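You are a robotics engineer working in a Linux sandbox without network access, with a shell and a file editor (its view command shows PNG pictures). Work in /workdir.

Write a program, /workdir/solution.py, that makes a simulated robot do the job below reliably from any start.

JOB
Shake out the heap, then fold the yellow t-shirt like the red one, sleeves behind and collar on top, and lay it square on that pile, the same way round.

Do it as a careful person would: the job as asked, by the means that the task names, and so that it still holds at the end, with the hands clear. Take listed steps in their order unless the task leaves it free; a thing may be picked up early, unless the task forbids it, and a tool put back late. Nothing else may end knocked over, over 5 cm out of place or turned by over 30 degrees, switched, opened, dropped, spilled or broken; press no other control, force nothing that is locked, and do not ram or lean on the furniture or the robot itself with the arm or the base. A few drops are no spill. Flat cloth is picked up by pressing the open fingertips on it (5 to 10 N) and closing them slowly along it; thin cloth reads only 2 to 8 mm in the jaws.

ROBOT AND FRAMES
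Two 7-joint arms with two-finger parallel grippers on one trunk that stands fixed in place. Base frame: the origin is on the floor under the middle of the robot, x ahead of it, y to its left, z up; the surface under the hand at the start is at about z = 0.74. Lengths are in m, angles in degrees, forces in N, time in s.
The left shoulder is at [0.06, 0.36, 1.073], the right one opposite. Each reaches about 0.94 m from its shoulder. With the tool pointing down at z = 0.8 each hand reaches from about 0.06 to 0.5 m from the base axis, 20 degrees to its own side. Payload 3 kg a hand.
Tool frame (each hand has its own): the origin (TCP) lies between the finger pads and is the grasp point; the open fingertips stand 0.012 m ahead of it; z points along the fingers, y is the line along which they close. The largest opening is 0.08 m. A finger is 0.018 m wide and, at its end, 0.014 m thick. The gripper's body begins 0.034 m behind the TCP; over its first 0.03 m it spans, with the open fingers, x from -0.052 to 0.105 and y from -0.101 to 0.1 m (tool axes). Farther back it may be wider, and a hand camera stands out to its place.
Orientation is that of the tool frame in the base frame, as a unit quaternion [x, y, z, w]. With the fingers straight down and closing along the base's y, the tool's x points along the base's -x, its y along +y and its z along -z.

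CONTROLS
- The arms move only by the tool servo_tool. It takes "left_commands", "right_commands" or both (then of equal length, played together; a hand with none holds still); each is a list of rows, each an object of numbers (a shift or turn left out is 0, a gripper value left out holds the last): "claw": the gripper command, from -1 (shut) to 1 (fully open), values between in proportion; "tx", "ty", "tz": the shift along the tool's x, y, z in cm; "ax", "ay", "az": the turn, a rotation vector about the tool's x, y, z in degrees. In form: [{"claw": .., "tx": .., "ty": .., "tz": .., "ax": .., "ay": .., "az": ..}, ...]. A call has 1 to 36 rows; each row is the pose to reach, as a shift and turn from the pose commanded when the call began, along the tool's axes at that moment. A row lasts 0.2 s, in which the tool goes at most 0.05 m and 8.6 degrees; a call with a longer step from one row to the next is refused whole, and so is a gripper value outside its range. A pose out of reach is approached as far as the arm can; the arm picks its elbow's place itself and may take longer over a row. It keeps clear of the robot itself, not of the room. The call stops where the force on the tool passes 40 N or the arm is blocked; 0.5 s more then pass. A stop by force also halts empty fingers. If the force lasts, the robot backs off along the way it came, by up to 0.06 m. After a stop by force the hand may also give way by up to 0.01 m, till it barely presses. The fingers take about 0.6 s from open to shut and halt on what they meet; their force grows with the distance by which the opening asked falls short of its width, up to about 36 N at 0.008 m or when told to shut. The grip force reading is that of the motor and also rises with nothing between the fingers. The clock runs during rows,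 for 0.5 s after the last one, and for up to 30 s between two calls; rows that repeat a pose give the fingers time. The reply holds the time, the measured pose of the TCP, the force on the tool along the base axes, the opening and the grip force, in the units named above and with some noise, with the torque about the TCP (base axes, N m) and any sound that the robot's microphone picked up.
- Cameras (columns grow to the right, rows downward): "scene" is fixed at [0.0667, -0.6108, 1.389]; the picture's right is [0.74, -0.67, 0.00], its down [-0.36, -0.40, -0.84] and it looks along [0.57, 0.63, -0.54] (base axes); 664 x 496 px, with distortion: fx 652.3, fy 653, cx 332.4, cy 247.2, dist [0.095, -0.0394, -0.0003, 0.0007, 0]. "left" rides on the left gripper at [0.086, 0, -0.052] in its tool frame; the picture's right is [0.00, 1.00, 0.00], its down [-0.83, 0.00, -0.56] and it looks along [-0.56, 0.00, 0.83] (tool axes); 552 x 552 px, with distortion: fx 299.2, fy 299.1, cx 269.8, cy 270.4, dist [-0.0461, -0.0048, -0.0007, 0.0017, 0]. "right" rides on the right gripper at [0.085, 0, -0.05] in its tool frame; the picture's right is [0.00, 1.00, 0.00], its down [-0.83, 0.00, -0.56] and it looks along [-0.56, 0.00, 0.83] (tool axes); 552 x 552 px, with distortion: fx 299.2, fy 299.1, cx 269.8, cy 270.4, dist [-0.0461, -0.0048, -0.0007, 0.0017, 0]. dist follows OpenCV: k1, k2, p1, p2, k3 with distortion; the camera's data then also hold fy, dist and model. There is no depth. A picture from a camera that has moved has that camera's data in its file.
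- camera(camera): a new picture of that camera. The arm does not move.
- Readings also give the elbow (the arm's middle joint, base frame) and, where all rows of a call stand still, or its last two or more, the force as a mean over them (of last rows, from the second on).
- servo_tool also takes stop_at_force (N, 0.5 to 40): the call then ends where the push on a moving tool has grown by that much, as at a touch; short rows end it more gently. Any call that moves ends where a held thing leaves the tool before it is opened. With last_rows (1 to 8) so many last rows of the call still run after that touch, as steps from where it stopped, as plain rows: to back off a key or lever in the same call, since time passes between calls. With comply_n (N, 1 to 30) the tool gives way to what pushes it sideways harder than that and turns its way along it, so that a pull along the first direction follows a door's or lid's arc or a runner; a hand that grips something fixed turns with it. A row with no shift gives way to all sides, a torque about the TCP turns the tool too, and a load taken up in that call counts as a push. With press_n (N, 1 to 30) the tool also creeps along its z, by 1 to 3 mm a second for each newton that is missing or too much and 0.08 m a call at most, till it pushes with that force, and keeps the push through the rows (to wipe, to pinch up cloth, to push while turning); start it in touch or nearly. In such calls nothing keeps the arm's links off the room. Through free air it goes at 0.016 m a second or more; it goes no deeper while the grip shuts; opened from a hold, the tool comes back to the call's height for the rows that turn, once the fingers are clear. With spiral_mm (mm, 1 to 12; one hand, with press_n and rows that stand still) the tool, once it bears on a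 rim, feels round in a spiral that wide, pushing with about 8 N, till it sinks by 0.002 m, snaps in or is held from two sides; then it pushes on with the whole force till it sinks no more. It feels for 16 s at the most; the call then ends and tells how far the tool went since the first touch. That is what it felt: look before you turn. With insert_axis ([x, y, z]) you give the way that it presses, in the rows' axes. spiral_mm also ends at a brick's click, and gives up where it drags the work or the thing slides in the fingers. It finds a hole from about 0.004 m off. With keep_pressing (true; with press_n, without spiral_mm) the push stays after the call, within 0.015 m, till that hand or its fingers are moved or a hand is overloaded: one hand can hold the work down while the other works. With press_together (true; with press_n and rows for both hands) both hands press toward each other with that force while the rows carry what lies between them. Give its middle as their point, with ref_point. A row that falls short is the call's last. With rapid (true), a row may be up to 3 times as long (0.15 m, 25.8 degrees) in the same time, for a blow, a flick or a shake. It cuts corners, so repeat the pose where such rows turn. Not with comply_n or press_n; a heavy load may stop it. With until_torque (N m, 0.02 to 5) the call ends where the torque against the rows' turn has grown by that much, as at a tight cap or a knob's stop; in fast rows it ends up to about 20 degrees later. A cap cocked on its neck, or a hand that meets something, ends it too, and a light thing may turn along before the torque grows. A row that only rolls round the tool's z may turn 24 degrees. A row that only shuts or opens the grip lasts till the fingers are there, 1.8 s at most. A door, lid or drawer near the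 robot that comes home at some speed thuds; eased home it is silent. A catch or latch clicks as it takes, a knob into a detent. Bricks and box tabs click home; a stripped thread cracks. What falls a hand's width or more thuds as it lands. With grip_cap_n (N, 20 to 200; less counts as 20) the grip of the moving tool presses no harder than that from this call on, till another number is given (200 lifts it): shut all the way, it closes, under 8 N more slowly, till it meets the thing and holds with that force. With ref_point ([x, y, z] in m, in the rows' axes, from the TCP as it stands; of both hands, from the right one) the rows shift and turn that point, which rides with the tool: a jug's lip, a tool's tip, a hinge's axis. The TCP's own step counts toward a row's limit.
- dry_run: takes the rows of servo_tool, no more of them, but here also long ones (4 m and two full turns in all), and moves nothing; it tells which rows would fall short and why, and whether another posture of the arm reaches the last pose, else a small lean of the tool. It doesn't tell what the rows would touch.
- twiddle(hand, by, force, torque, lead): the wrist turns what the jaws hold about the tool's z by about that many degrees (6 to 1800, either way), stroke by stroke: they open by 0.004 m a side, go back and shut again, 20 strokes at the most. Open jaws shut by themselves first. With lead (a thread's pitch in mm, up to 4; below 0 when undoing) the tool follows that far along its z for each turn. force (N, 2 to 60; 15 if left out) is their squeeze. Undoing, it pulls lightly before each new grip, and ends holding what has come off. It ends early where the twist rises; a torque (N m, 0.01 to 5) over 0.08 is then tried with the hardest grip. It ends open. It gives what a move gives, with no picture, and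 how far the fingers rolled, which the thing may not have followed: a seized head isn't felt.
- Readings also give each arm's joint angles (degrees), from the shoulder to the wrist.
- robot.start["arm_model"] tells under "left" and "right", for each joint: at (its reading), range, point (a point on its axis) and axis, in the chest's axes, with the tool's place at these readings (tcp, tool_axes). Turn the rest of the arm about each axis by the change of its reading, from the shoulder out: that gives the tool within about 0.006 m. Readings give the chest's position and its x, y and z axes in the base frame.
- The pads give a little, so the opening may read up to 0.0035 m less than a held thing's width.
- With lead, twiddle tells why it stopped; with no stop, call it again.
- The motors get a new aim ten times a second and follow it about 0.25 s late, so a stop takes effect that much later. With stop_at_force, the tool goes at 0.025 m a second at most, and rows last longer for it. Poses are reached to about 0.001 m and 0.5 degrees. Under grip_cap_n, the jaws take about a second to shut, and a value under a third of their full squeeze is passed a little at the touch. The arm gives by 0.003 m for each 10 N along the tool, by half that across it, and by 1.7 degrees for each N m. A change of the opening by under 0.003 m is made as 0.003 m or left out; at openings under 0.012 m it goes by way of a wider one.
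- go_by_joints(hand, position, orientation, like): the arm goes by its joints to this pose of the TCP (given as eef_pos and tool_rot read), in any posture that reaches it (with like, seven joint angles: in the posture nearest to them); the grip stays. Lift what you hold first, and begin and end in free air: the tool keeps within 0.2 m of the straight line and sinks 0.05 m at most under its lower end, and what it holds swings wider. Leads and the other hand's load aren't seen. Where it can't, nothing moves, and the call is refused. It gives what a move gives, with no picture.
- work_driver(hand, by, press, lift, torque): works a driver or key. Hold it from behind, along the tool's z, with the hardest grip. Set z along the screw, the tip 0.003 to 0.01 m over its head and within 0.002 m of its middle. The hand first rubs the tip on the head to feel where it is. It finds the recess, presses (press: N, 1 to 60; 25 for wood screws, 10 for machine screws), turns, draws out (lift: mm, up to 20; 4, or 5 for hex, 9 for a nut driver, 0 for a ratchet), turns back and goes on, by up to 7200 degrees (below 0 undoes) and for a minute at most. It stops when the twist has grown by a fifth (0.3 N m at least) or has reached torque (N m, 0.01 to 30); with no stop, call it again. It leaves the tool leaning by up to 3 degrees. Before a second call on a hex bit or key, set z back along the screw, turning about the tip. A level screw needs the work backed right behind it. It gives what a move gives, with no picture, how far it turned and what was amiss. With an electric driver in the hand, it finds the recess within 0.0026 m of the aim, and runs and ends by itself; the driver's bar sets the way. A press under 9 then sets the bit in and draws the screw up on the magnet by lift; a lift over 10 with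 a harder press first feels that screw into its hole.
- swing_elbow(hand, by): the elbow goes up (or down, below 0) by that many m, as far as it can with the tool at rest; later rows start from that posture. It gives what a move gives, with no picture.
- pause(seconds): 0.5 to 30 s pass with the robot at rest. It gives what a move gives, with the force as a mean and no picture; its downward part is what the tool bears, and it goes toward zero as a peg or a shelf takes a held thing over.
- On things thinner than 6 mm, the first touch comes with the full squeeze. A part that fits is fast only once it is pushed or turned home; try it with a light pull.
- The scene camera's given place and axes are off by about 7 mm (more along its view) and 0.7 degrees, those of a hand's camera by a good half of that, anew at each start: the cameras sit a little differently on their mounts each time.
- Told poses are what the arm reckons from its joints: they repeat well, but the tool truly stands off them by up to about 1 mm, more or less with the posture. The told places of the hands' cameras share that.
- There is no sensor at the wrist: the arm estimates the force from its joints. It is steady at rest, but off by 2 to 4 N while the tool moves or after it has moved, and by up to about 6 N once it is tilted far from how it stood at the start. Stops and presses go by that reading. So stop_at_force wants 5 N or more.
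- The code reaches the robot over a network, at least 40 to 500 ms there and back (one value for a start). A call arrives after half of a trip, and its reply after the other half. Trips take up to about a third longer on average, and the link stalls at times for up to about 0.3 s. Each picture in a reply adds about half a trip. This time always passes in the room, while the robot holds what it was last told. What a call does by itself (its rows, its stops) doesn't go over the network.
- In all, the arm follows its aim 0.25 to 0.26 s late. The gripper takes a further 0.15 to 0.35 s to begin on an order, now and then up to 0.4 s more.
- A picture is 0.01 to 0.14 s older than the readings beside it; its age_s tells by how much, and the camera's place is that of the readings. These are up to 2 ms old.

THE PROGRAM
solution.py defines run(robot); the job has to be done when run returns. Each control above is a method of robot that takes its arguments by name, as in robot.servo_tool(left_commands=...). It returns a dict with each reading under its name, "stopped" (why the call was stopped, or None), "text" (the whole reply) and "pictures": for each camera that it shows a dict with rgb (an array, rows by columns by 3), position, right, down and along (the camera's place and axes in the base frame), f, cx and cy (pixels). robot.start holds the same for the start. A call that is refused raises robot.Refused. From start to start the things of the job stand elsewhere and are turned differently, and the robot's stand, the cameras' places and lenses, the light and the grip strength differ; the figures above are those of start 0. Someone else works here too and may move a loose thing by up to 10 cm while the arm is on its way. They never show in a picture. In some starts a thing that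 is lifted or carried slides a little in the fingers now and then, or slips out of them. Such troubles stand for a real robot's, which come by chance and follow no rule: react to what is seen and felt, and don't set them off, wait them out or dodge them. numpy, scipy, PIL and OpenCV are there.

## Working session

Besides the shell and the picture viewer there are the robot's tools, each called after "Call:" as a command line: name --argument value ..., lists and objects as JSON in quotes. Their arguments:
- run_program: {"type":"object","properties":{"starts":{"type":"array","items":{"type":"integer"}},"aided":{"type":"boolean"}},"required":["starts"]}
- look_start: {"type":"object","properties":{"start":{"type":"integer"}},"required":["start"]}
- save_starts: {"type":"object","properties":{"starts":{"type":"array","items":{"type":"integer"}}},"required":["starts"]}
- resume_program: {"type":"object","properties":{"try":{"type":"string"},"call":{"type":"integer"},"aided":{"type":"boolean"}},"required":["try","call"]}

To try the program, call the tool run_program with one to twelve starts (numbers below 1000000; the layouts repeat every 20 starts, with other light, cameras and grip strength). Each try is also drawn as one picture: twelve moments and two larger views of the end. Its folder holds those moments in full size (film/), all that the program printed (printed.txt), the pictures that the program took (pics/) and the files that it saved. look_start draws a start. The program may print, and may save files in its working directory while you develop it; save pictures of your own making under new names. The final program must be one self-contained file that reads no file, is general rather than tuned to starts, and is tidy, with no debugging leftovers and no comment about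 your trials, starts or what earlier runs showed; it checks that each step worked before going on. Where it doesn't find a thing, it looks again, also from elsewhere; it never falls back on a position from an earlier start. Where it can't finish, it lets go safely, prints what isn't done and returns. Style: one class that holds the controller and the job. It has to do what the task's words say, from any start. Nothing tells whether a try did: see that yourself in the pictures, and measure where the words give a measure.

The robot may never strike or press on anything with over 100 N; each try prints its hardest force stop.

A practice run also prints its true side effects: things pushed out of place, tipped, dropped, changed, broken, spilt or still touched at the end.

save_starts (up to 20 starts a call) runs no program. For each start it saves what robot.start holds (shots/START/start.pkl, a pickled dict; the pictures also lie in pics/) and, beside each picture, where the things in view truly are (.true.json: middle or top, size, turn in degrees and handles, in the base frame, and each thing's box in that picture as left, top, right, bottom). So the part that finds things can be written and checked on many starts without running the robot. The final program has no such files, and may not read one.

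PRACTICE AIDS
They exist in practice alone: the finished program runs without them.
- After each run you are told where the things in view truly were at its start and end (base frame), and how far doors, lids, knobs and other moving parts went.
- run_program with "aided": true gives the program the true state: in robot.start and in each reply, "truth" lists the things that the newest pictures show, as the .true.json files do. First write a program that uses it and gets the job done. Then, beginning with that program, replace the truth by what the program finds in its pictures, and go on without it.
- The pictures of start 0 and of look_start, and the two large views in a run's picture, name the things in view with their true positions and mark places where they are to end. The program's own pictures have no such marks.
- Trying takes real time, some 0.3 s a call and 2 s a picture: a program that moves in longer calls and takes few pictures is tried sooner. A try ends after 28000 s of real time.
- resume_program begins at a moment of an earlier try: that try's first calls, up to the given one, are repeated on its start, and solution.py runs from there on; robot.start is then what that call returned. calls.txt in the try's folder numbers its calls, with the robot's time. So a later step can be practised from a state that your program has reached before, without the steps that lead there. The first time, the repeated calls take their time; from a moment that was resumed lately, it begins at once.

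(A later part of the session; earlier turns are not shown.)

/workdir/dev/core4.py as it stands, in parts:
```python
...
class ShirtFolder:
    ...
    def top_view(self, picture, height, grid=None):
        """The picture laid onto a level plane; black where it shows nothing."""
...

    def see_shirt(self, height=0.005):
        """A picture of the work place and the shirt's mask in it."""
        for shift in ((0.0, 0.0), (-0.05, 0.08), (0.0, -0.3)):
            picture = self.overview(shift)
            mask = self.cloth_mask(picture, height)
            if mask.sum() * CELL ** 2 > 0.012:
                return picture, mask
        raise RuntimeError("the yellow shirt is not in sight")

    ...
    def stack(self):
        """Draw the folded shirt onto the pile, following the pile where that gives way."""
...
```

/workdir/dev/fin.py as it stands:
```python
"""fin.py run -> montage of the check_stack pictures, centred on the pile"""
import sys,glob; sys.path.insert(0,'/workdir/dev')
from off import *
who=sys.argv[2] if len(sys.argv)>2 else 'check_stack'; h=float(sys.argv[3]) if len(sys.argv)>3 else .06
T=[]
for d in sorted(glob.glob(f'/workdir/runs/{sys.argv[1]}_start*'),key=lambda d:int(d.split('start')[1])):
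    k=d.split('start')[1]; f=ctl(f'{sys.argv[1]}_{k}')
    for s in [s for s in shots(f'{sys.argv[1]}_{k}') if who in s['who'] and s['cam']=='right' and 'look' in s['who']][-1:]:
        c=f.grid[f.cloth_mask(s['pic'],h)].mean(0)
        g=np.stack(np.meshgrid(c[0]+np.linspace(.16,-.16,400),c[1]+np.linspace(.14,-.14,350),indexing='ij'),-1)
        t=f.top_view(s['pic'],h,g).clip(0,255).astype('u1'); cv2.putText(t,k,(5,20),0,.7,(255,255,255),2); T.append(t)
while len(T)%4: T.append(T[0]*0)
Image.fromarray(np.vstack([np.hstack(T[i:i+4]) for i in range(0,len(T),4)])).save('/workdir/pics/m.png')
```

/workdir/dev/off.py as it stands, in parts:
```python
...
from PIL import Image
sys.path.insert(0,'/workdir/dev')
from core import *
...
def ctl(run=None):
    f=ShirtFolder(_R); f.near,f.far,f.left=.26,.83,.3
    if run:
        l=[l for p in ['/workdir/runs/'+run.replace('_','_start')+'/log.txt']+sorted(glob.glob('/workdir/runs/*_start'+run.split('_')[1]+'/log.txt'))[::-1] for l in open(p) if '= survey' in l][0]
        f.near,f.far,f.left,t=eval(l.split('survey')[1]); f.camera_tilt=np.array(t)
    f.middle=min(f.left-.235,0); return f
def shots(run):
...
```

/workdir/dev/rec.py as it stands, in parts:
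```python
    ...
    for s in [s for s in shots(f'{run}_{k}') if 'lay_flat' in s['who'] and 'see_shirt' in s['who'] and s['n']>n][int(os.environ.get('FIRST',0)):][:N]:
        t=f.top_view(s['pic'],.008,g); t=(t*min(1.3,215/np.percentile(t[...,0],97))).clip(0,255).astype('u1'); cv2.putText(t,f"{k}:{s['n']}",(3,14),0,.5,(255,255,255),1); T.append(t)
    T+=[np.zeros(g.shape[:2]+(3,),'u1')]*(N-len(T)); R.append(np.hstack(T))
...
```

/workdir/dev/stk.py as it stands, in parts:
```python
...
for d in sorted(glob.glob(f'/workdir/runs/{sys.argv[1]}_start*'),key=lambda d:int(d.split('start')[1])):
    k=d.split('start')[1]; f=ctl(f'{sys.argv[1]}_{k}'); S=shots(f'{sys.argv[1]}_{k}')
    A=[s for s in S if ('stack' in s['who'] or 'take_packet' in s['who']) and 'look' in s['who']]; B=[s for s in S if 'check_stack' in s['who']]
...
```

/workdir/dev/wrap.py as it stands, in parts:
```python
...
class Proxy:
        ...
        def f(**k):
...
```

```bash
cd /workdir; python dev/chk.py 029; python dev/stk.py 029 | cut -c1-250; python dev/fin.py 029; for k in 63 68 72 75; do echo == $k; grep -E '^  [=!]' runs/029_start$k/log.txt | grep -v -E 'None$|pull_taut' | cut -c1-150; done; grep -E 'STOP|REFUSED|reach|has_moved \[' runs/029_start*/log.txt | grep -v pull_taut | cut -c14-260
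```

```text
62 107 pile 0.213 0.173 len 0.231 wid+ 0.013 bump 0.002 ptp 0.004 red -1.000 best 0.137 at -0.005 line 0.137 OK
62 120 pile 0.213 0.173 len 0.232 wid+ 0.015 bump 0.003 ptp 0.008 red -1.000 best 0.139 at -0.005 line 0.139 OK
63 117 pile 0.217 0.177 len 0.239 wid+ 0.031 bump 0.004 ptp 0.012 red -1.000 best 0.099 at 0.010 line 0.099 the fold has not the size of the pile
63 285 pile 0.217 0.177 len 0.236 wid+ 0.024 bump 0.005 ptp 0.010 red -1.000 best 0.100 at 0.000 line 0.100 OK
63 299 pile 0.217 0.177 len 0.238 wid+ 0.026 bump 0.004 ptp 0.007 red -1.000 best 0.117 at 0.005 line 0.117 OK
66 109 pile 0.207 0.167 len 0.211 wid+ 0.017 bump 0.003 ptp 0.006 red 0.015 best 0.104 at 0.005 line 0.104 OK
66 129 pile 0.207 0.167 len 0.214 wid+ 0.019 bump 0.003 ptp 0.010 red 0.013 best 0.106 at 0.010 line 0.106 OK
69 111 pile 0.214 0.173 len 0.229 wid+ 0.023 bump 0.004 ptp 0.012 red -1.000 best 0.118 at 0.010 line 0.118 OK
69 131 pile 0.214 0.173 len 0.227 wid+ 0.022 bump 0.004 ptp 0.010 red -1.000 best 0.108 at 0.010 line 0.108 OK
70 136 pile 0.206 0.167 len 0.210 wid+ 0.026 bump 0.002 ptp 0.006 red 0.010 best 0.134 at 0.015 line 0.134 OK
70 150 pile 0.206 0.167 len 0.211 wid+ 0.025 bump 0.002 ptp 0.008 red 0.009 best 0.130 at 0.020 line 0.125 OK
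71 138 pile 0.211 0.172 len 0.219 wid+ 0.022 bump 0.006 ptp 0.012 red -1.000 best 0.126 at 0.005 line 0.126 OK
71 152 pile 0.211 0.172 len 0.222 wid+ 0.022 bump 0.005 ptp 0.009 red -1.000 best 0.122 at 0.010 line 0.122 OK
74 111 pile 0.210 0.170 len 0.224 wid+ 0.020 bump 0.003 ptp 0.020 red 0.018 best 0.120 at -0.005 line 0.120 OK
74 125 pile 0.210 0.170 len 0.229 wid+ 0.022 bump 0.003 ptp 0.022 red 0.014 best 0.123 at 0.005 line 0.123 OK
75 176 pile 0.201 0.164 len 0.210 wid+ 0.002 bump 0.003 ptp 0.006 red 0.022 best 0.076 at 0.005 line 0.076 the shirt does not lie square on the pile
75 190 pile 0.201 0.164 len 0.211 wid+ 0.002 bump 0.003 ptp 0.006 red 0.023 best 0.077 at 0.005 line 0.077 the shirt does not lie square on the pile
78 138 pile 0.212 0.173 len 0.223 wid+ 0.023 bump 0.002 ptp 0.004 red -1.000 best 0.105 at 0.010 line 0.105 OK
78 152 pile 0.212 0.173 len 0.224 wid+ 0.022 bump 0.003 ptp 0.006 red -1.000 best 0.083 at 0.005 line 0.083 OK
79 137 pile 0.209 0.170 len 0.219 wid+ 0.027 bump 0.005 ptp 0.014 red -1.000 best 0.093 at 0.005 line 0.093 OK
79 151 pile 0.209 0.170 len 0.220 wid+ 0.028 bump 0.004 ptp 0.010 red -1.000 best 0.084 at 0.010 line 0.084 the fold has not the size of the pile
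62 pile seen [ 0.369 -0.003] len 0.214 red true None [ 0.362 -0.003  0.771] | packet len 0.235 -> 0.231 hand -99 fold end -117 far end 113 red end 0 aside -0 turn -0.3
63 pile seen [ 0.359 -0.013] len 0.220 red true None [ 0.359 -0.016  0.771] | packet len 0.246 -> 0.239 hand -96 fold end -121 far end 118 red end 0 aside 2 turn 2.7
66 pile seen [ 0.355 -0.008] len 0.211 red true None [ 0.354 -0.009  0.771] | packet len 0.225 -> 0.211 hand -90 fold end -99 far end 112 red end -112 aside -4 turn -3.8
69 pile seen [ 0.367 -0.015] len 0.218 red true None [ 0.364 -0.016  0.771] | packet len 0.236 -> 0.229 hand -99 fold end -118 far end 111 red end 0 aside 0 turn 0.8
70 pile seen [ 0.383 -0.012] len 0.208 red true None [ 0.372 -0.013  0.771] | packet len 0.229 -> 0.210 hand -96 fold end -111 far end 100 red end -119 aside 0 turn -1.0
71 pile seen [ 0.384 -0.045] len 0.211 red true None [ 0.381 -0.048  0.771] | packet len 0.229 -> 0.219 hand -95 fold end -111 far end 108 red end 0 aside 4 turn 0.5
74 pile seen [0.366 0.007] len 0.212 red true None [0.346 0.006 0.771] | packet len 0.226 -> 0.224 hand -106 fold end -120 far end 103 red end -132 aside -1 turn -1.3
75 pile seen [ 0.394 -0.057] len 0.206 red true None [ 0.38  -0.059  0.771] | packet len 0.219 -> 0.210 hand -94 fold end -103 far end 108 red end -121 aside 4 turn 2.8
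78 pile seen [ 0.371 -0.016] len 0.216 red true None [ 0.372 -0.017  0.771] | packet len 0.232 -> 0.223 hand -88 fold end -105 far end 118 red end 0 aside 2 turn 1.1
79 pile seen [ 0.439 -0.056] len 0.210 red true None [ 0.438 -0.058  0.771] | packet len 0.224 -> 0.219 hand -96 fold end -110 far end 108 red end 0 aside 6 turn 1.8
== 63
  = survey  [0.258,0.846,0.273,[-0.003,-0.004,0.0]]
  = spread [inward] [[0.318,0.22],[0.317,-0.22]]
  = find_hem  [{at=[0.57,-0.14] sharp=0.614},{at=[0.554,0.18] sharp=0.581}]
  = spread [outward] [[0.702,0.155],[0.703,-0.153]]
  = flat_shirt  {neck=[0.261,-0.006] axis=[1.0,0.013] length=0.440}
  = neckline  0.012
  = lay_flat  {neck=[0.261,-0.006] axis=[1.0,0.013] length=0.440 turned=False}
  = check_shape  {centre=[0.49,-0.003] heading=0.549 length=0.446 limits=103,103,100,100,101,101,100,94|103,103,102,102,101,101,100,94}
  = check_shape  {centre=[0.646,-0.002] heading=0.858 length=0.244 limits=105,103,100,98,99,97,95,92|103,102,102,100,99,95,93,96}
  = fold_across  {centre=[0.646,-0.002] heading=0.858 length=0.244 limits=105,103,100,98,99,97,95,92|103,102,102,100,99,95,93,96}
  = pile_creep  -0.000
  ! check_shape the fold has not the size of the pile
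  ! check_stack the fold has not the size of the pile
  = spread [inward] [[0.318,0.223],[0.317,-0.222]]
  = spread [inward] [[0.319,0.242],[0.317,-0.258]]
  = spread [inward] [[0.318,0.24],[0.318,-0.239]]
  = find_hem  [{at=[0.614,-0.172] sharp=0.615},{at=[0.612,0.152] sharp=0.646}]
  = spread [outward] [[0.703,0.151],[0.703,-0.151]]
  = flat_shirt  {neck=[0.26,-0.013] axis=[1.0,0.024] length=0.436}
  = neckline  0.013
  = lay_flat  {neck=[0.26,-0.013] axis=[1.0,0.024] length=0.436 turned=False}
  = check_shape  {centre=[0.487,-0.003] heading=0.631 length=0.444 limits=95,97,94,96,99,101,96,91|95,97,96,96,99,97,96,95}
  = check_shape  {centre=[0.494,-0.002] heading=0.524 length=0.430 limits=94,95,95,101,104,102,97,91|96,97,97,99,100,100,97,95}
  = check_shape  {centre=[0.495,-0.002] heading=0.289 length=0.426 limits=91,94,96,100,104,101,97,91|91,98,94,98,100,99,97,95}
  = check_shape  {centre=[0.644,0.0] heading=1.261 length=0.241 limits=101,99,96,94,93,95,92,94|99,99,98,96,97,95,92,90}
  = fold_across  {centre=[0.644,0.0] heading=1.261 length=0.241 limits=101,99,96,94,93,95,92,94|99,99,98,96,97,95,92,90}
  = pile_creep  0.018
  = check_shape  {centre=[0.342,-0.018] heading=1.687 length=0.238 limits=104,103,99,100,99,101,100,99|100,103,101,102,101,99,100,99}
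  = neckline  0.101
  = check_shape  {centre=[0.43,-0.537] heading=-18.332 length=0.238 limits=105,102,101,101,102,102,101,102|101,103,103,102,100,102,101,99}
  = neckline  0.107
== 68
  = survey  [0.263,0.834,0.211,[-0.002,-0.004,0.0]]
  = spread [inward] [[0.324,0.179],[0.324,-0.254]]
  = find_hem  [{at=[0.538,-0.226] sharp=0.550},{at=[0.562,0.08] sharp=0.615}]
  = spread [outward] [[0.706,0.127],[0.708,-0.177]]
  = flat_shirt  {neck=[0.276,-0.006] axis=[0.997,-0.075] length=0.432}
  = neckline  0.088
  = find_hem  [{at=[0.698,-0.196] sharp=0.615},{at=[0.71,0.11] sharp=0.650}]
  = spread [sideways] [[0.351,0.03],[0.656,0.031]]
  = spread [outward] [[0.709,0.13],[0.707,-0.177]]
  = flat_shirt  {neck=[0.291,-0.037] axis=[0.998,0.062] length=0.411}
  = neckline  0.016
  = lay_flat  {neck=[0.291,-0.037] axis=[0.998,0.062] length=0.411 turned=True}
  = check_shape  {centre=[0.508,-0.019] heading=3.916 length=0.429 limits=90,90,91,89,90,86,87,84|95,92,88,85,89,88,87,85}
  ! check_shape the fold has not the size of the pile
  ! fold_across the fold has not the size of the pile
  = spread [inward] [[0.326,0.119],[0.323,-0.167]]
  = spread [inward] [[0.325,0.181],[0.325,-0.29]]
  = spread [inward] [[0.322,0.179],[0.321,-0.226]]
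  = find_hem  [{at=[0.31,-0.242] sharp=0.880},{at=[0.592,-0.156] sharp=0.609}]
  = spread [outward] [[0.707,0.127],[0.707,-0.175]]
  = flat_shirt  {neck=[0.278,-0.035] axis=[0.999,0.043] length=0.420}
  = neckline  0.105
  = spread [sideways] [[0.352,0.029],[0.654,0.028]]
  = spread [outward] [[0.708,0.128],[0.709,-0.175]]
  = find_hem  [{at=[0.72,-0.156] sharp=0.639},{at=[0.698,0.146] sharp=0.795}]
  = spread [outward] [[0.706,0.128],[0.71,-0.176]]
  = find_hem  [{at=[0.706,-0.136] sharp=0.481},{at=[0.73,0.16] sharp=0.707}]
  = spread [outward] [[0.708,0.129],[0.708,-0.177]]
  = spread [outward] [[0.709,0.128],[0.709,-0.176]]
  = spread [outward] [[0.707,0.128],[0.705,-0.175]]
  = find_hem  [{at=[0.42,-0.222] sharp=0.576},{at=[0.698,-0.188] sharp=0.582}]
  = spread [outward] [[0.708,0.13],[0.706,-0.174]]
  = spread [outward] [[0.708,0.126],[0.706,-0.176]]
  = spread [outward] [[0.706,0.129],[0.708,-0.177]]
  = spread [outward] [[0.709,0.129],[0.708,-0.176]]
  = spread [outward] [[0.708,0.13],[0.708,-0.176]]
  = find_hem  [{at=[0.69,0.148] sharp=0.735},{at=[0.418,0.146] sharp=0.548}]
== 72
  = survey  [0.261,0.843,0.269,[-0.008,-0.006,0.0]]
  = spread [inward] [[0.324,0.223],[0.322,-0.225]]
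  = find_hem  [{at=[0.564,-0.164] sharp=0.581},{at=[0.568,0.148] sharp=0.646}]
  = spread [outward] [[0.707,0.152],[0.707,-0.153]]
  = flat_shirt  {neck=[0.272,0.013] axis=[0.999,-0.033] length=0.431}
  = neckline  0.111
  = spread [sideways] [[0.347,0.03],[0.653,0.029]]
  = spread [outward] [[0.706,0.153],[0.706,-0.152]]
  = flat_shirt  {neck=[0.282,0.01] axis=[0.999,-0.044] length=0.439}
  = neckline  0.014
  = lay_flat  {neck=[0.282,0.01] axis=[0.999,-0.044] length=0.439 turned=True}
  = check_shape  {centre=[0.51,0.006] heading=-1.334 length=0.443 limits=92,93,90,89,91,86,83,76|90,93,92,89,87,86,81,80}
  ! check_shape the fold has not the size of the pile
  ! fold_across the fold has not the size of the pile
  = spread [inward] [[0.319,0.238],[0.322,-0.259]]
  = spread [inward] [[0.32,0.24],[0.322,-0.238]]
  = find_hem  [{at=[0.318,-0.266] sharp=0.696},{at=[0.524,-0.07] sharp=0.535}]
  = spread [outward] [[0.706,0.151],[0.706,-0.155]]
  = spread [outward] [[0.705,0.152],[0.704,-0.152]]
  = spread [outward] [[0.706,0.152],[0.705,-0.154]]
  = find_hem  [{at=[0.414,-0.262] sharp=0.707},{at=[0.708,-0.166] sharp=0.543}]
  = spread [outward] [[0.707,0.153],[0.708,-0.152]]
  = flat_shirt  {neck=[0.273,0.01] axis=[1.0,-0.021] length=0.433}
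  = neckline  0.154
  = spread [sideways] [[0.348,0.031],[0.654,0.028]]
  = spread [outward] [[0.706,0.152],[0.706,-0.154]]
  = flat_shirt  {neck=[0.28,0.005] axis=[1.0,-0.021] length=0.443}
  = neckline  0.017
  = lay_flat  {neck=[0.28,0.005] axis=[1.0,-0.021] length=0.443 turned=True}
  = check_shape  {centre=[0.511,0.002] heading=-0.934 length=0.448 limits=91,90,89,89,88,85,86,83|87,88,92,91,90,87,84,81}
  = check_shape  {centre=[0.653,0.001] heading=0.000 length=0.230 limits=93,93,93,93,89,87,87,83|95,93,93,91,89,87,87,83}
  = fold_across  {centre=[0.653,0.001] heading=0.000 length=0.230 limits=93,93,93,93,89,87,87,83|95,93,93,91,89,87,87,83}
  = pile_creep  0.004
== 75
  = survey  [0.266,0.832,0.210,[0.001,0.003,0.0]]
  = spread [inward] [[0.325,0.18],[0.325,-0.242]]
  = find_hem  [{at=[0.538,-0.222] sharp=0.548},{at=[0.572,0.08] sharp=0.615}]
  = spread [outward] [[0.712,0.13],[0.712,-0.177]]
  = flat_shirt  {neck=[0.287,-0.007] axis=[1.0,-0.03] length=0.424}
  = neckline  0.053
  = spread [sideways] [[0.352,0.032],[0.655,0.031]]
  = spread [outward] [[0.71,0.128],[0.709,-0.178]]
  = find_hem  [{at=[0.702,-0.192] sharp=0.585},{at=[0.708,0.126] sharp=0.678}]
  = spread [outward] [[0.711,0.122],[0.711,-0.169]]
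  = spread [outward] [[0.709,0.116],[0.71,-0.166]]
  = spread [outward] [[0.708,0.127],[0.708,-0.178]]
  = flat_shirt  {neck=[0.304,-0.067] axis=[0.998,0.069] length=0.411}
  = neckline  0.010
  = lay_flat  {neck=[0.304,-0.067] axis=[0.998,0.069] length=0.411 turned=True}
  = check_shape  {centre=[0.515,-0.049] heading=3.383 length=0.415 limits=81,81,82,83,84,83,85,82|81,82,81,81,82,85,84,83}
  = check_shape  {centre=[0.657,-0.039] heading=3.364 length=0.217 limits=85,84,83,82,80,79,76,77|84,84,84,83,82,77,76,78}
  = fold_across  {centre=[0.657,-0.039] heading=3.364 length=0.217 limits=85,84,83,82,80,79,76,77|84,84,84,83,82,77,76,78}
  = pile_creep  0.005
  = check_shape  {centre=[0.397,-0.053] heading=8.055 length=0.210 limits=84,84,84,83,80,82,83,85|83,83,84,83,82,82,83,83}
  = neckline  0.076
  = check_shape  {centre=[0.452,-0.62] heading=2.672 length=0.211 limits=84,85,84,83,82,83,84,86|83,83,84,85,82,83,84,85}
  = neckline  0.078
t63/log.txt:91 push_pile/slide_pile/fetch_pile t=188.1 r=1223 R[0.387,-0.236,0.754] F[0.7,1.0,1.5] g80.0 j-1,60 STOP stopped in row 35 (right hand): the force on the tool passed its limit at 40 N (the readings are from after the stop); the command
t63/log.txt:281 let_go/stack t=563.5 r=3149 L[0.242,0.05,0.857] F[-0.3,-2.0,0.1] g40.3 j52,22 R[0.25,-0.092,0.814] F[1.3,-0.5,0.5] g40.0 j-47,-85  right hand out of reach, approached as far as the arm can: row 6 (row 6: the arm would meet the robo
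t66/log.txt:117 push_pile/slide_pile/restore_pile t=237.9 r=1542 R[0.387,-0.224,0.761] F[-0.6,1.5,-0.5] g80.1 j15,-59 STOP stopped in row 26 (right hand): the force on the tool passed its limit at 40 N (the readings are from after the stop); the c
t69/log.txt:119 push_pile/slide_pile/restore_pile t=228.7 r=1490 R[0.387,-0.277,0.757] F[1.3,0.5,0.3] g79.6 j12,-65 STOP stopped in row 31 (right hand): the force on the tool passed its limit at 40 N (the readings are from after the stop); the com
t72/log.txt:119 pinch/spread/lay_flat t=277.1 r=1685 L[0.736,0.13,0.752] F[-0.8,0.1,-0.9] g7.2 j15,-5 R[0.569,-0.066,0.762] F[-1.3,1.3,5.7] g12.1 j24,-6 STOP stopped in row 12 (left hand): the force on the tool passed its limit at 40 N (the readin
```

View /workdir/pics/m.png

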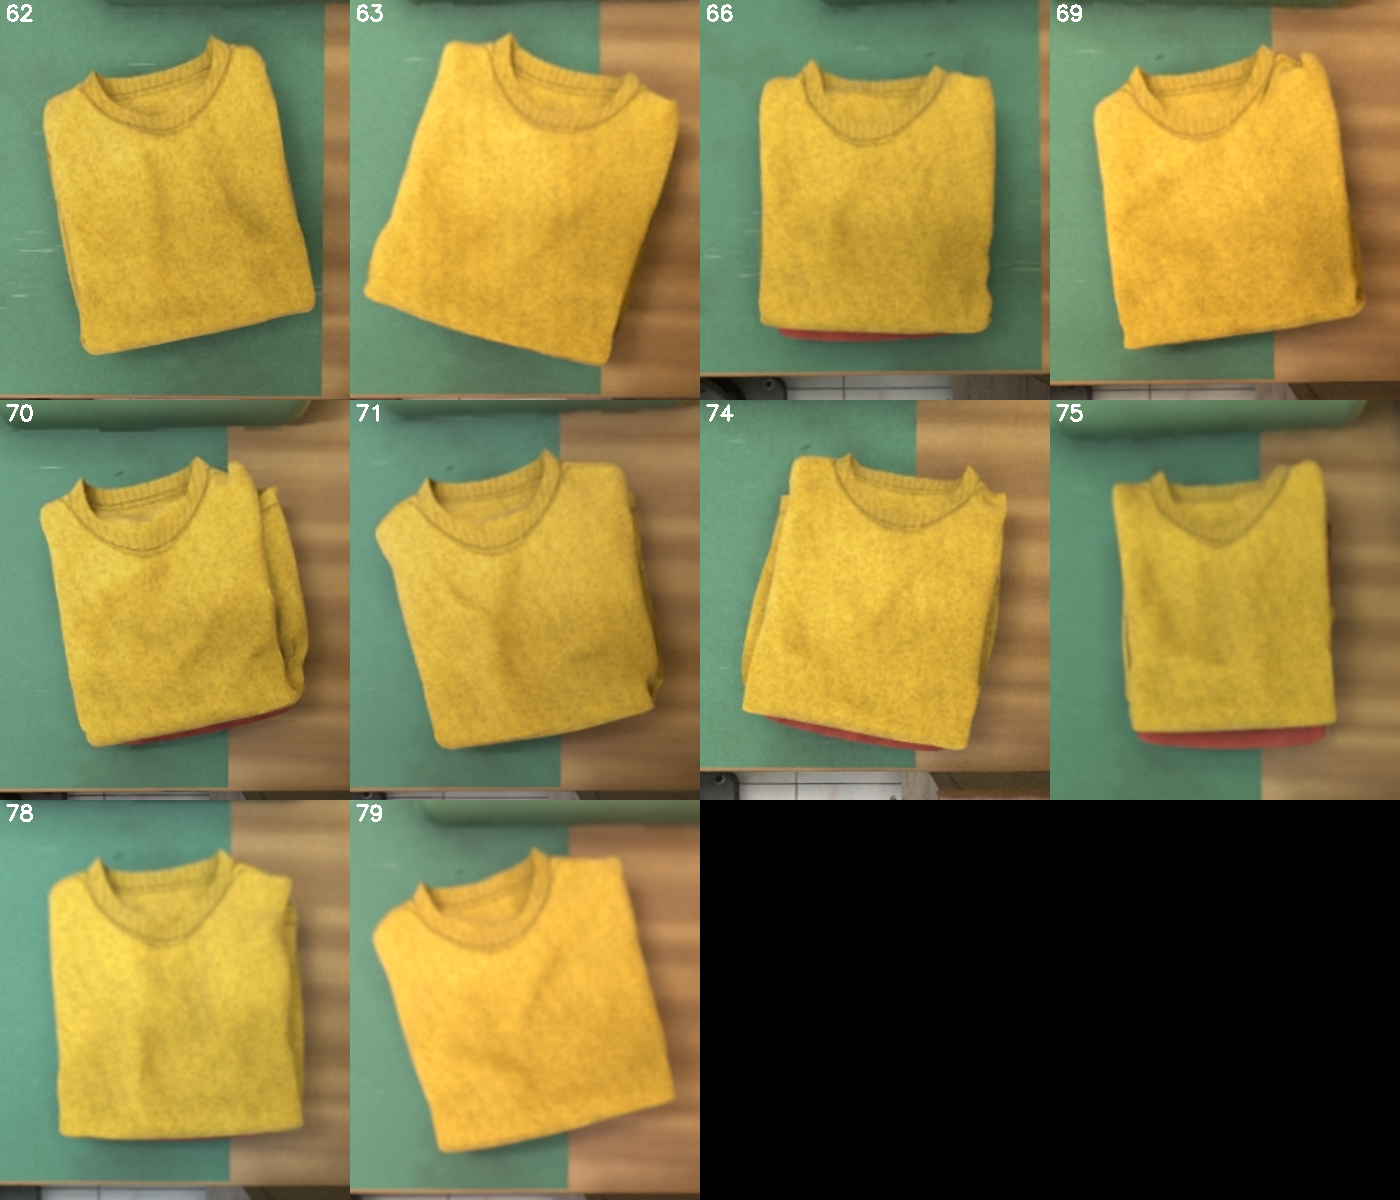

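```bash
cd /workdir && cat > dev/seq.py <<'EOF'
"""seq.py run_start res first count [per_row] -> all overviews of a lane"""
import sys,os; sys.path.insert(0,'/workdir/dev')
from off import *
res=float(sys.argv[2])/1000; W=.3; T=[]; per=int(sys.argv[3])
for spec in sys.argv[4:]:
    k,a,b=spec.split(':'); f=ctl(f'{sys.argv[1]}_{k}')
    g=np.stack(np.meshgrid(np.arange(f.near+.55,f.near-.07,-res)[:int(.6/res)],np.arange(f.middle+W,f.middle-W-.01,-res)[:int(2*W/res)],indexing='ij'),-1)
    for s in [s for s in shots(f'{sys.argv[1]}_{k}') if 'see_shirt' in s['who'] and int(a)<=s['n']<=int(b)]:
        t=f.top_view(s['pic'],.008,g); t=(t*min(1.3,215/np.percentile(t[...,0],97))).clip(0,255).astype('u1'); cv2.putText(t,f"{k}:{s['n']}",(3,14),0,.5,(255,255,255),1); T.append(t)
while len(T)%per: T.append(T[0]*0)
Image.fromarray(np.vstack([np.hstack(T[i:i+per]) for i in range(0,len(T),per)])).save('/workdir/pics/m.png')
EOF
python dev/seq.py 029 2.4 6 68:0:400
```

```text
(no output)
```

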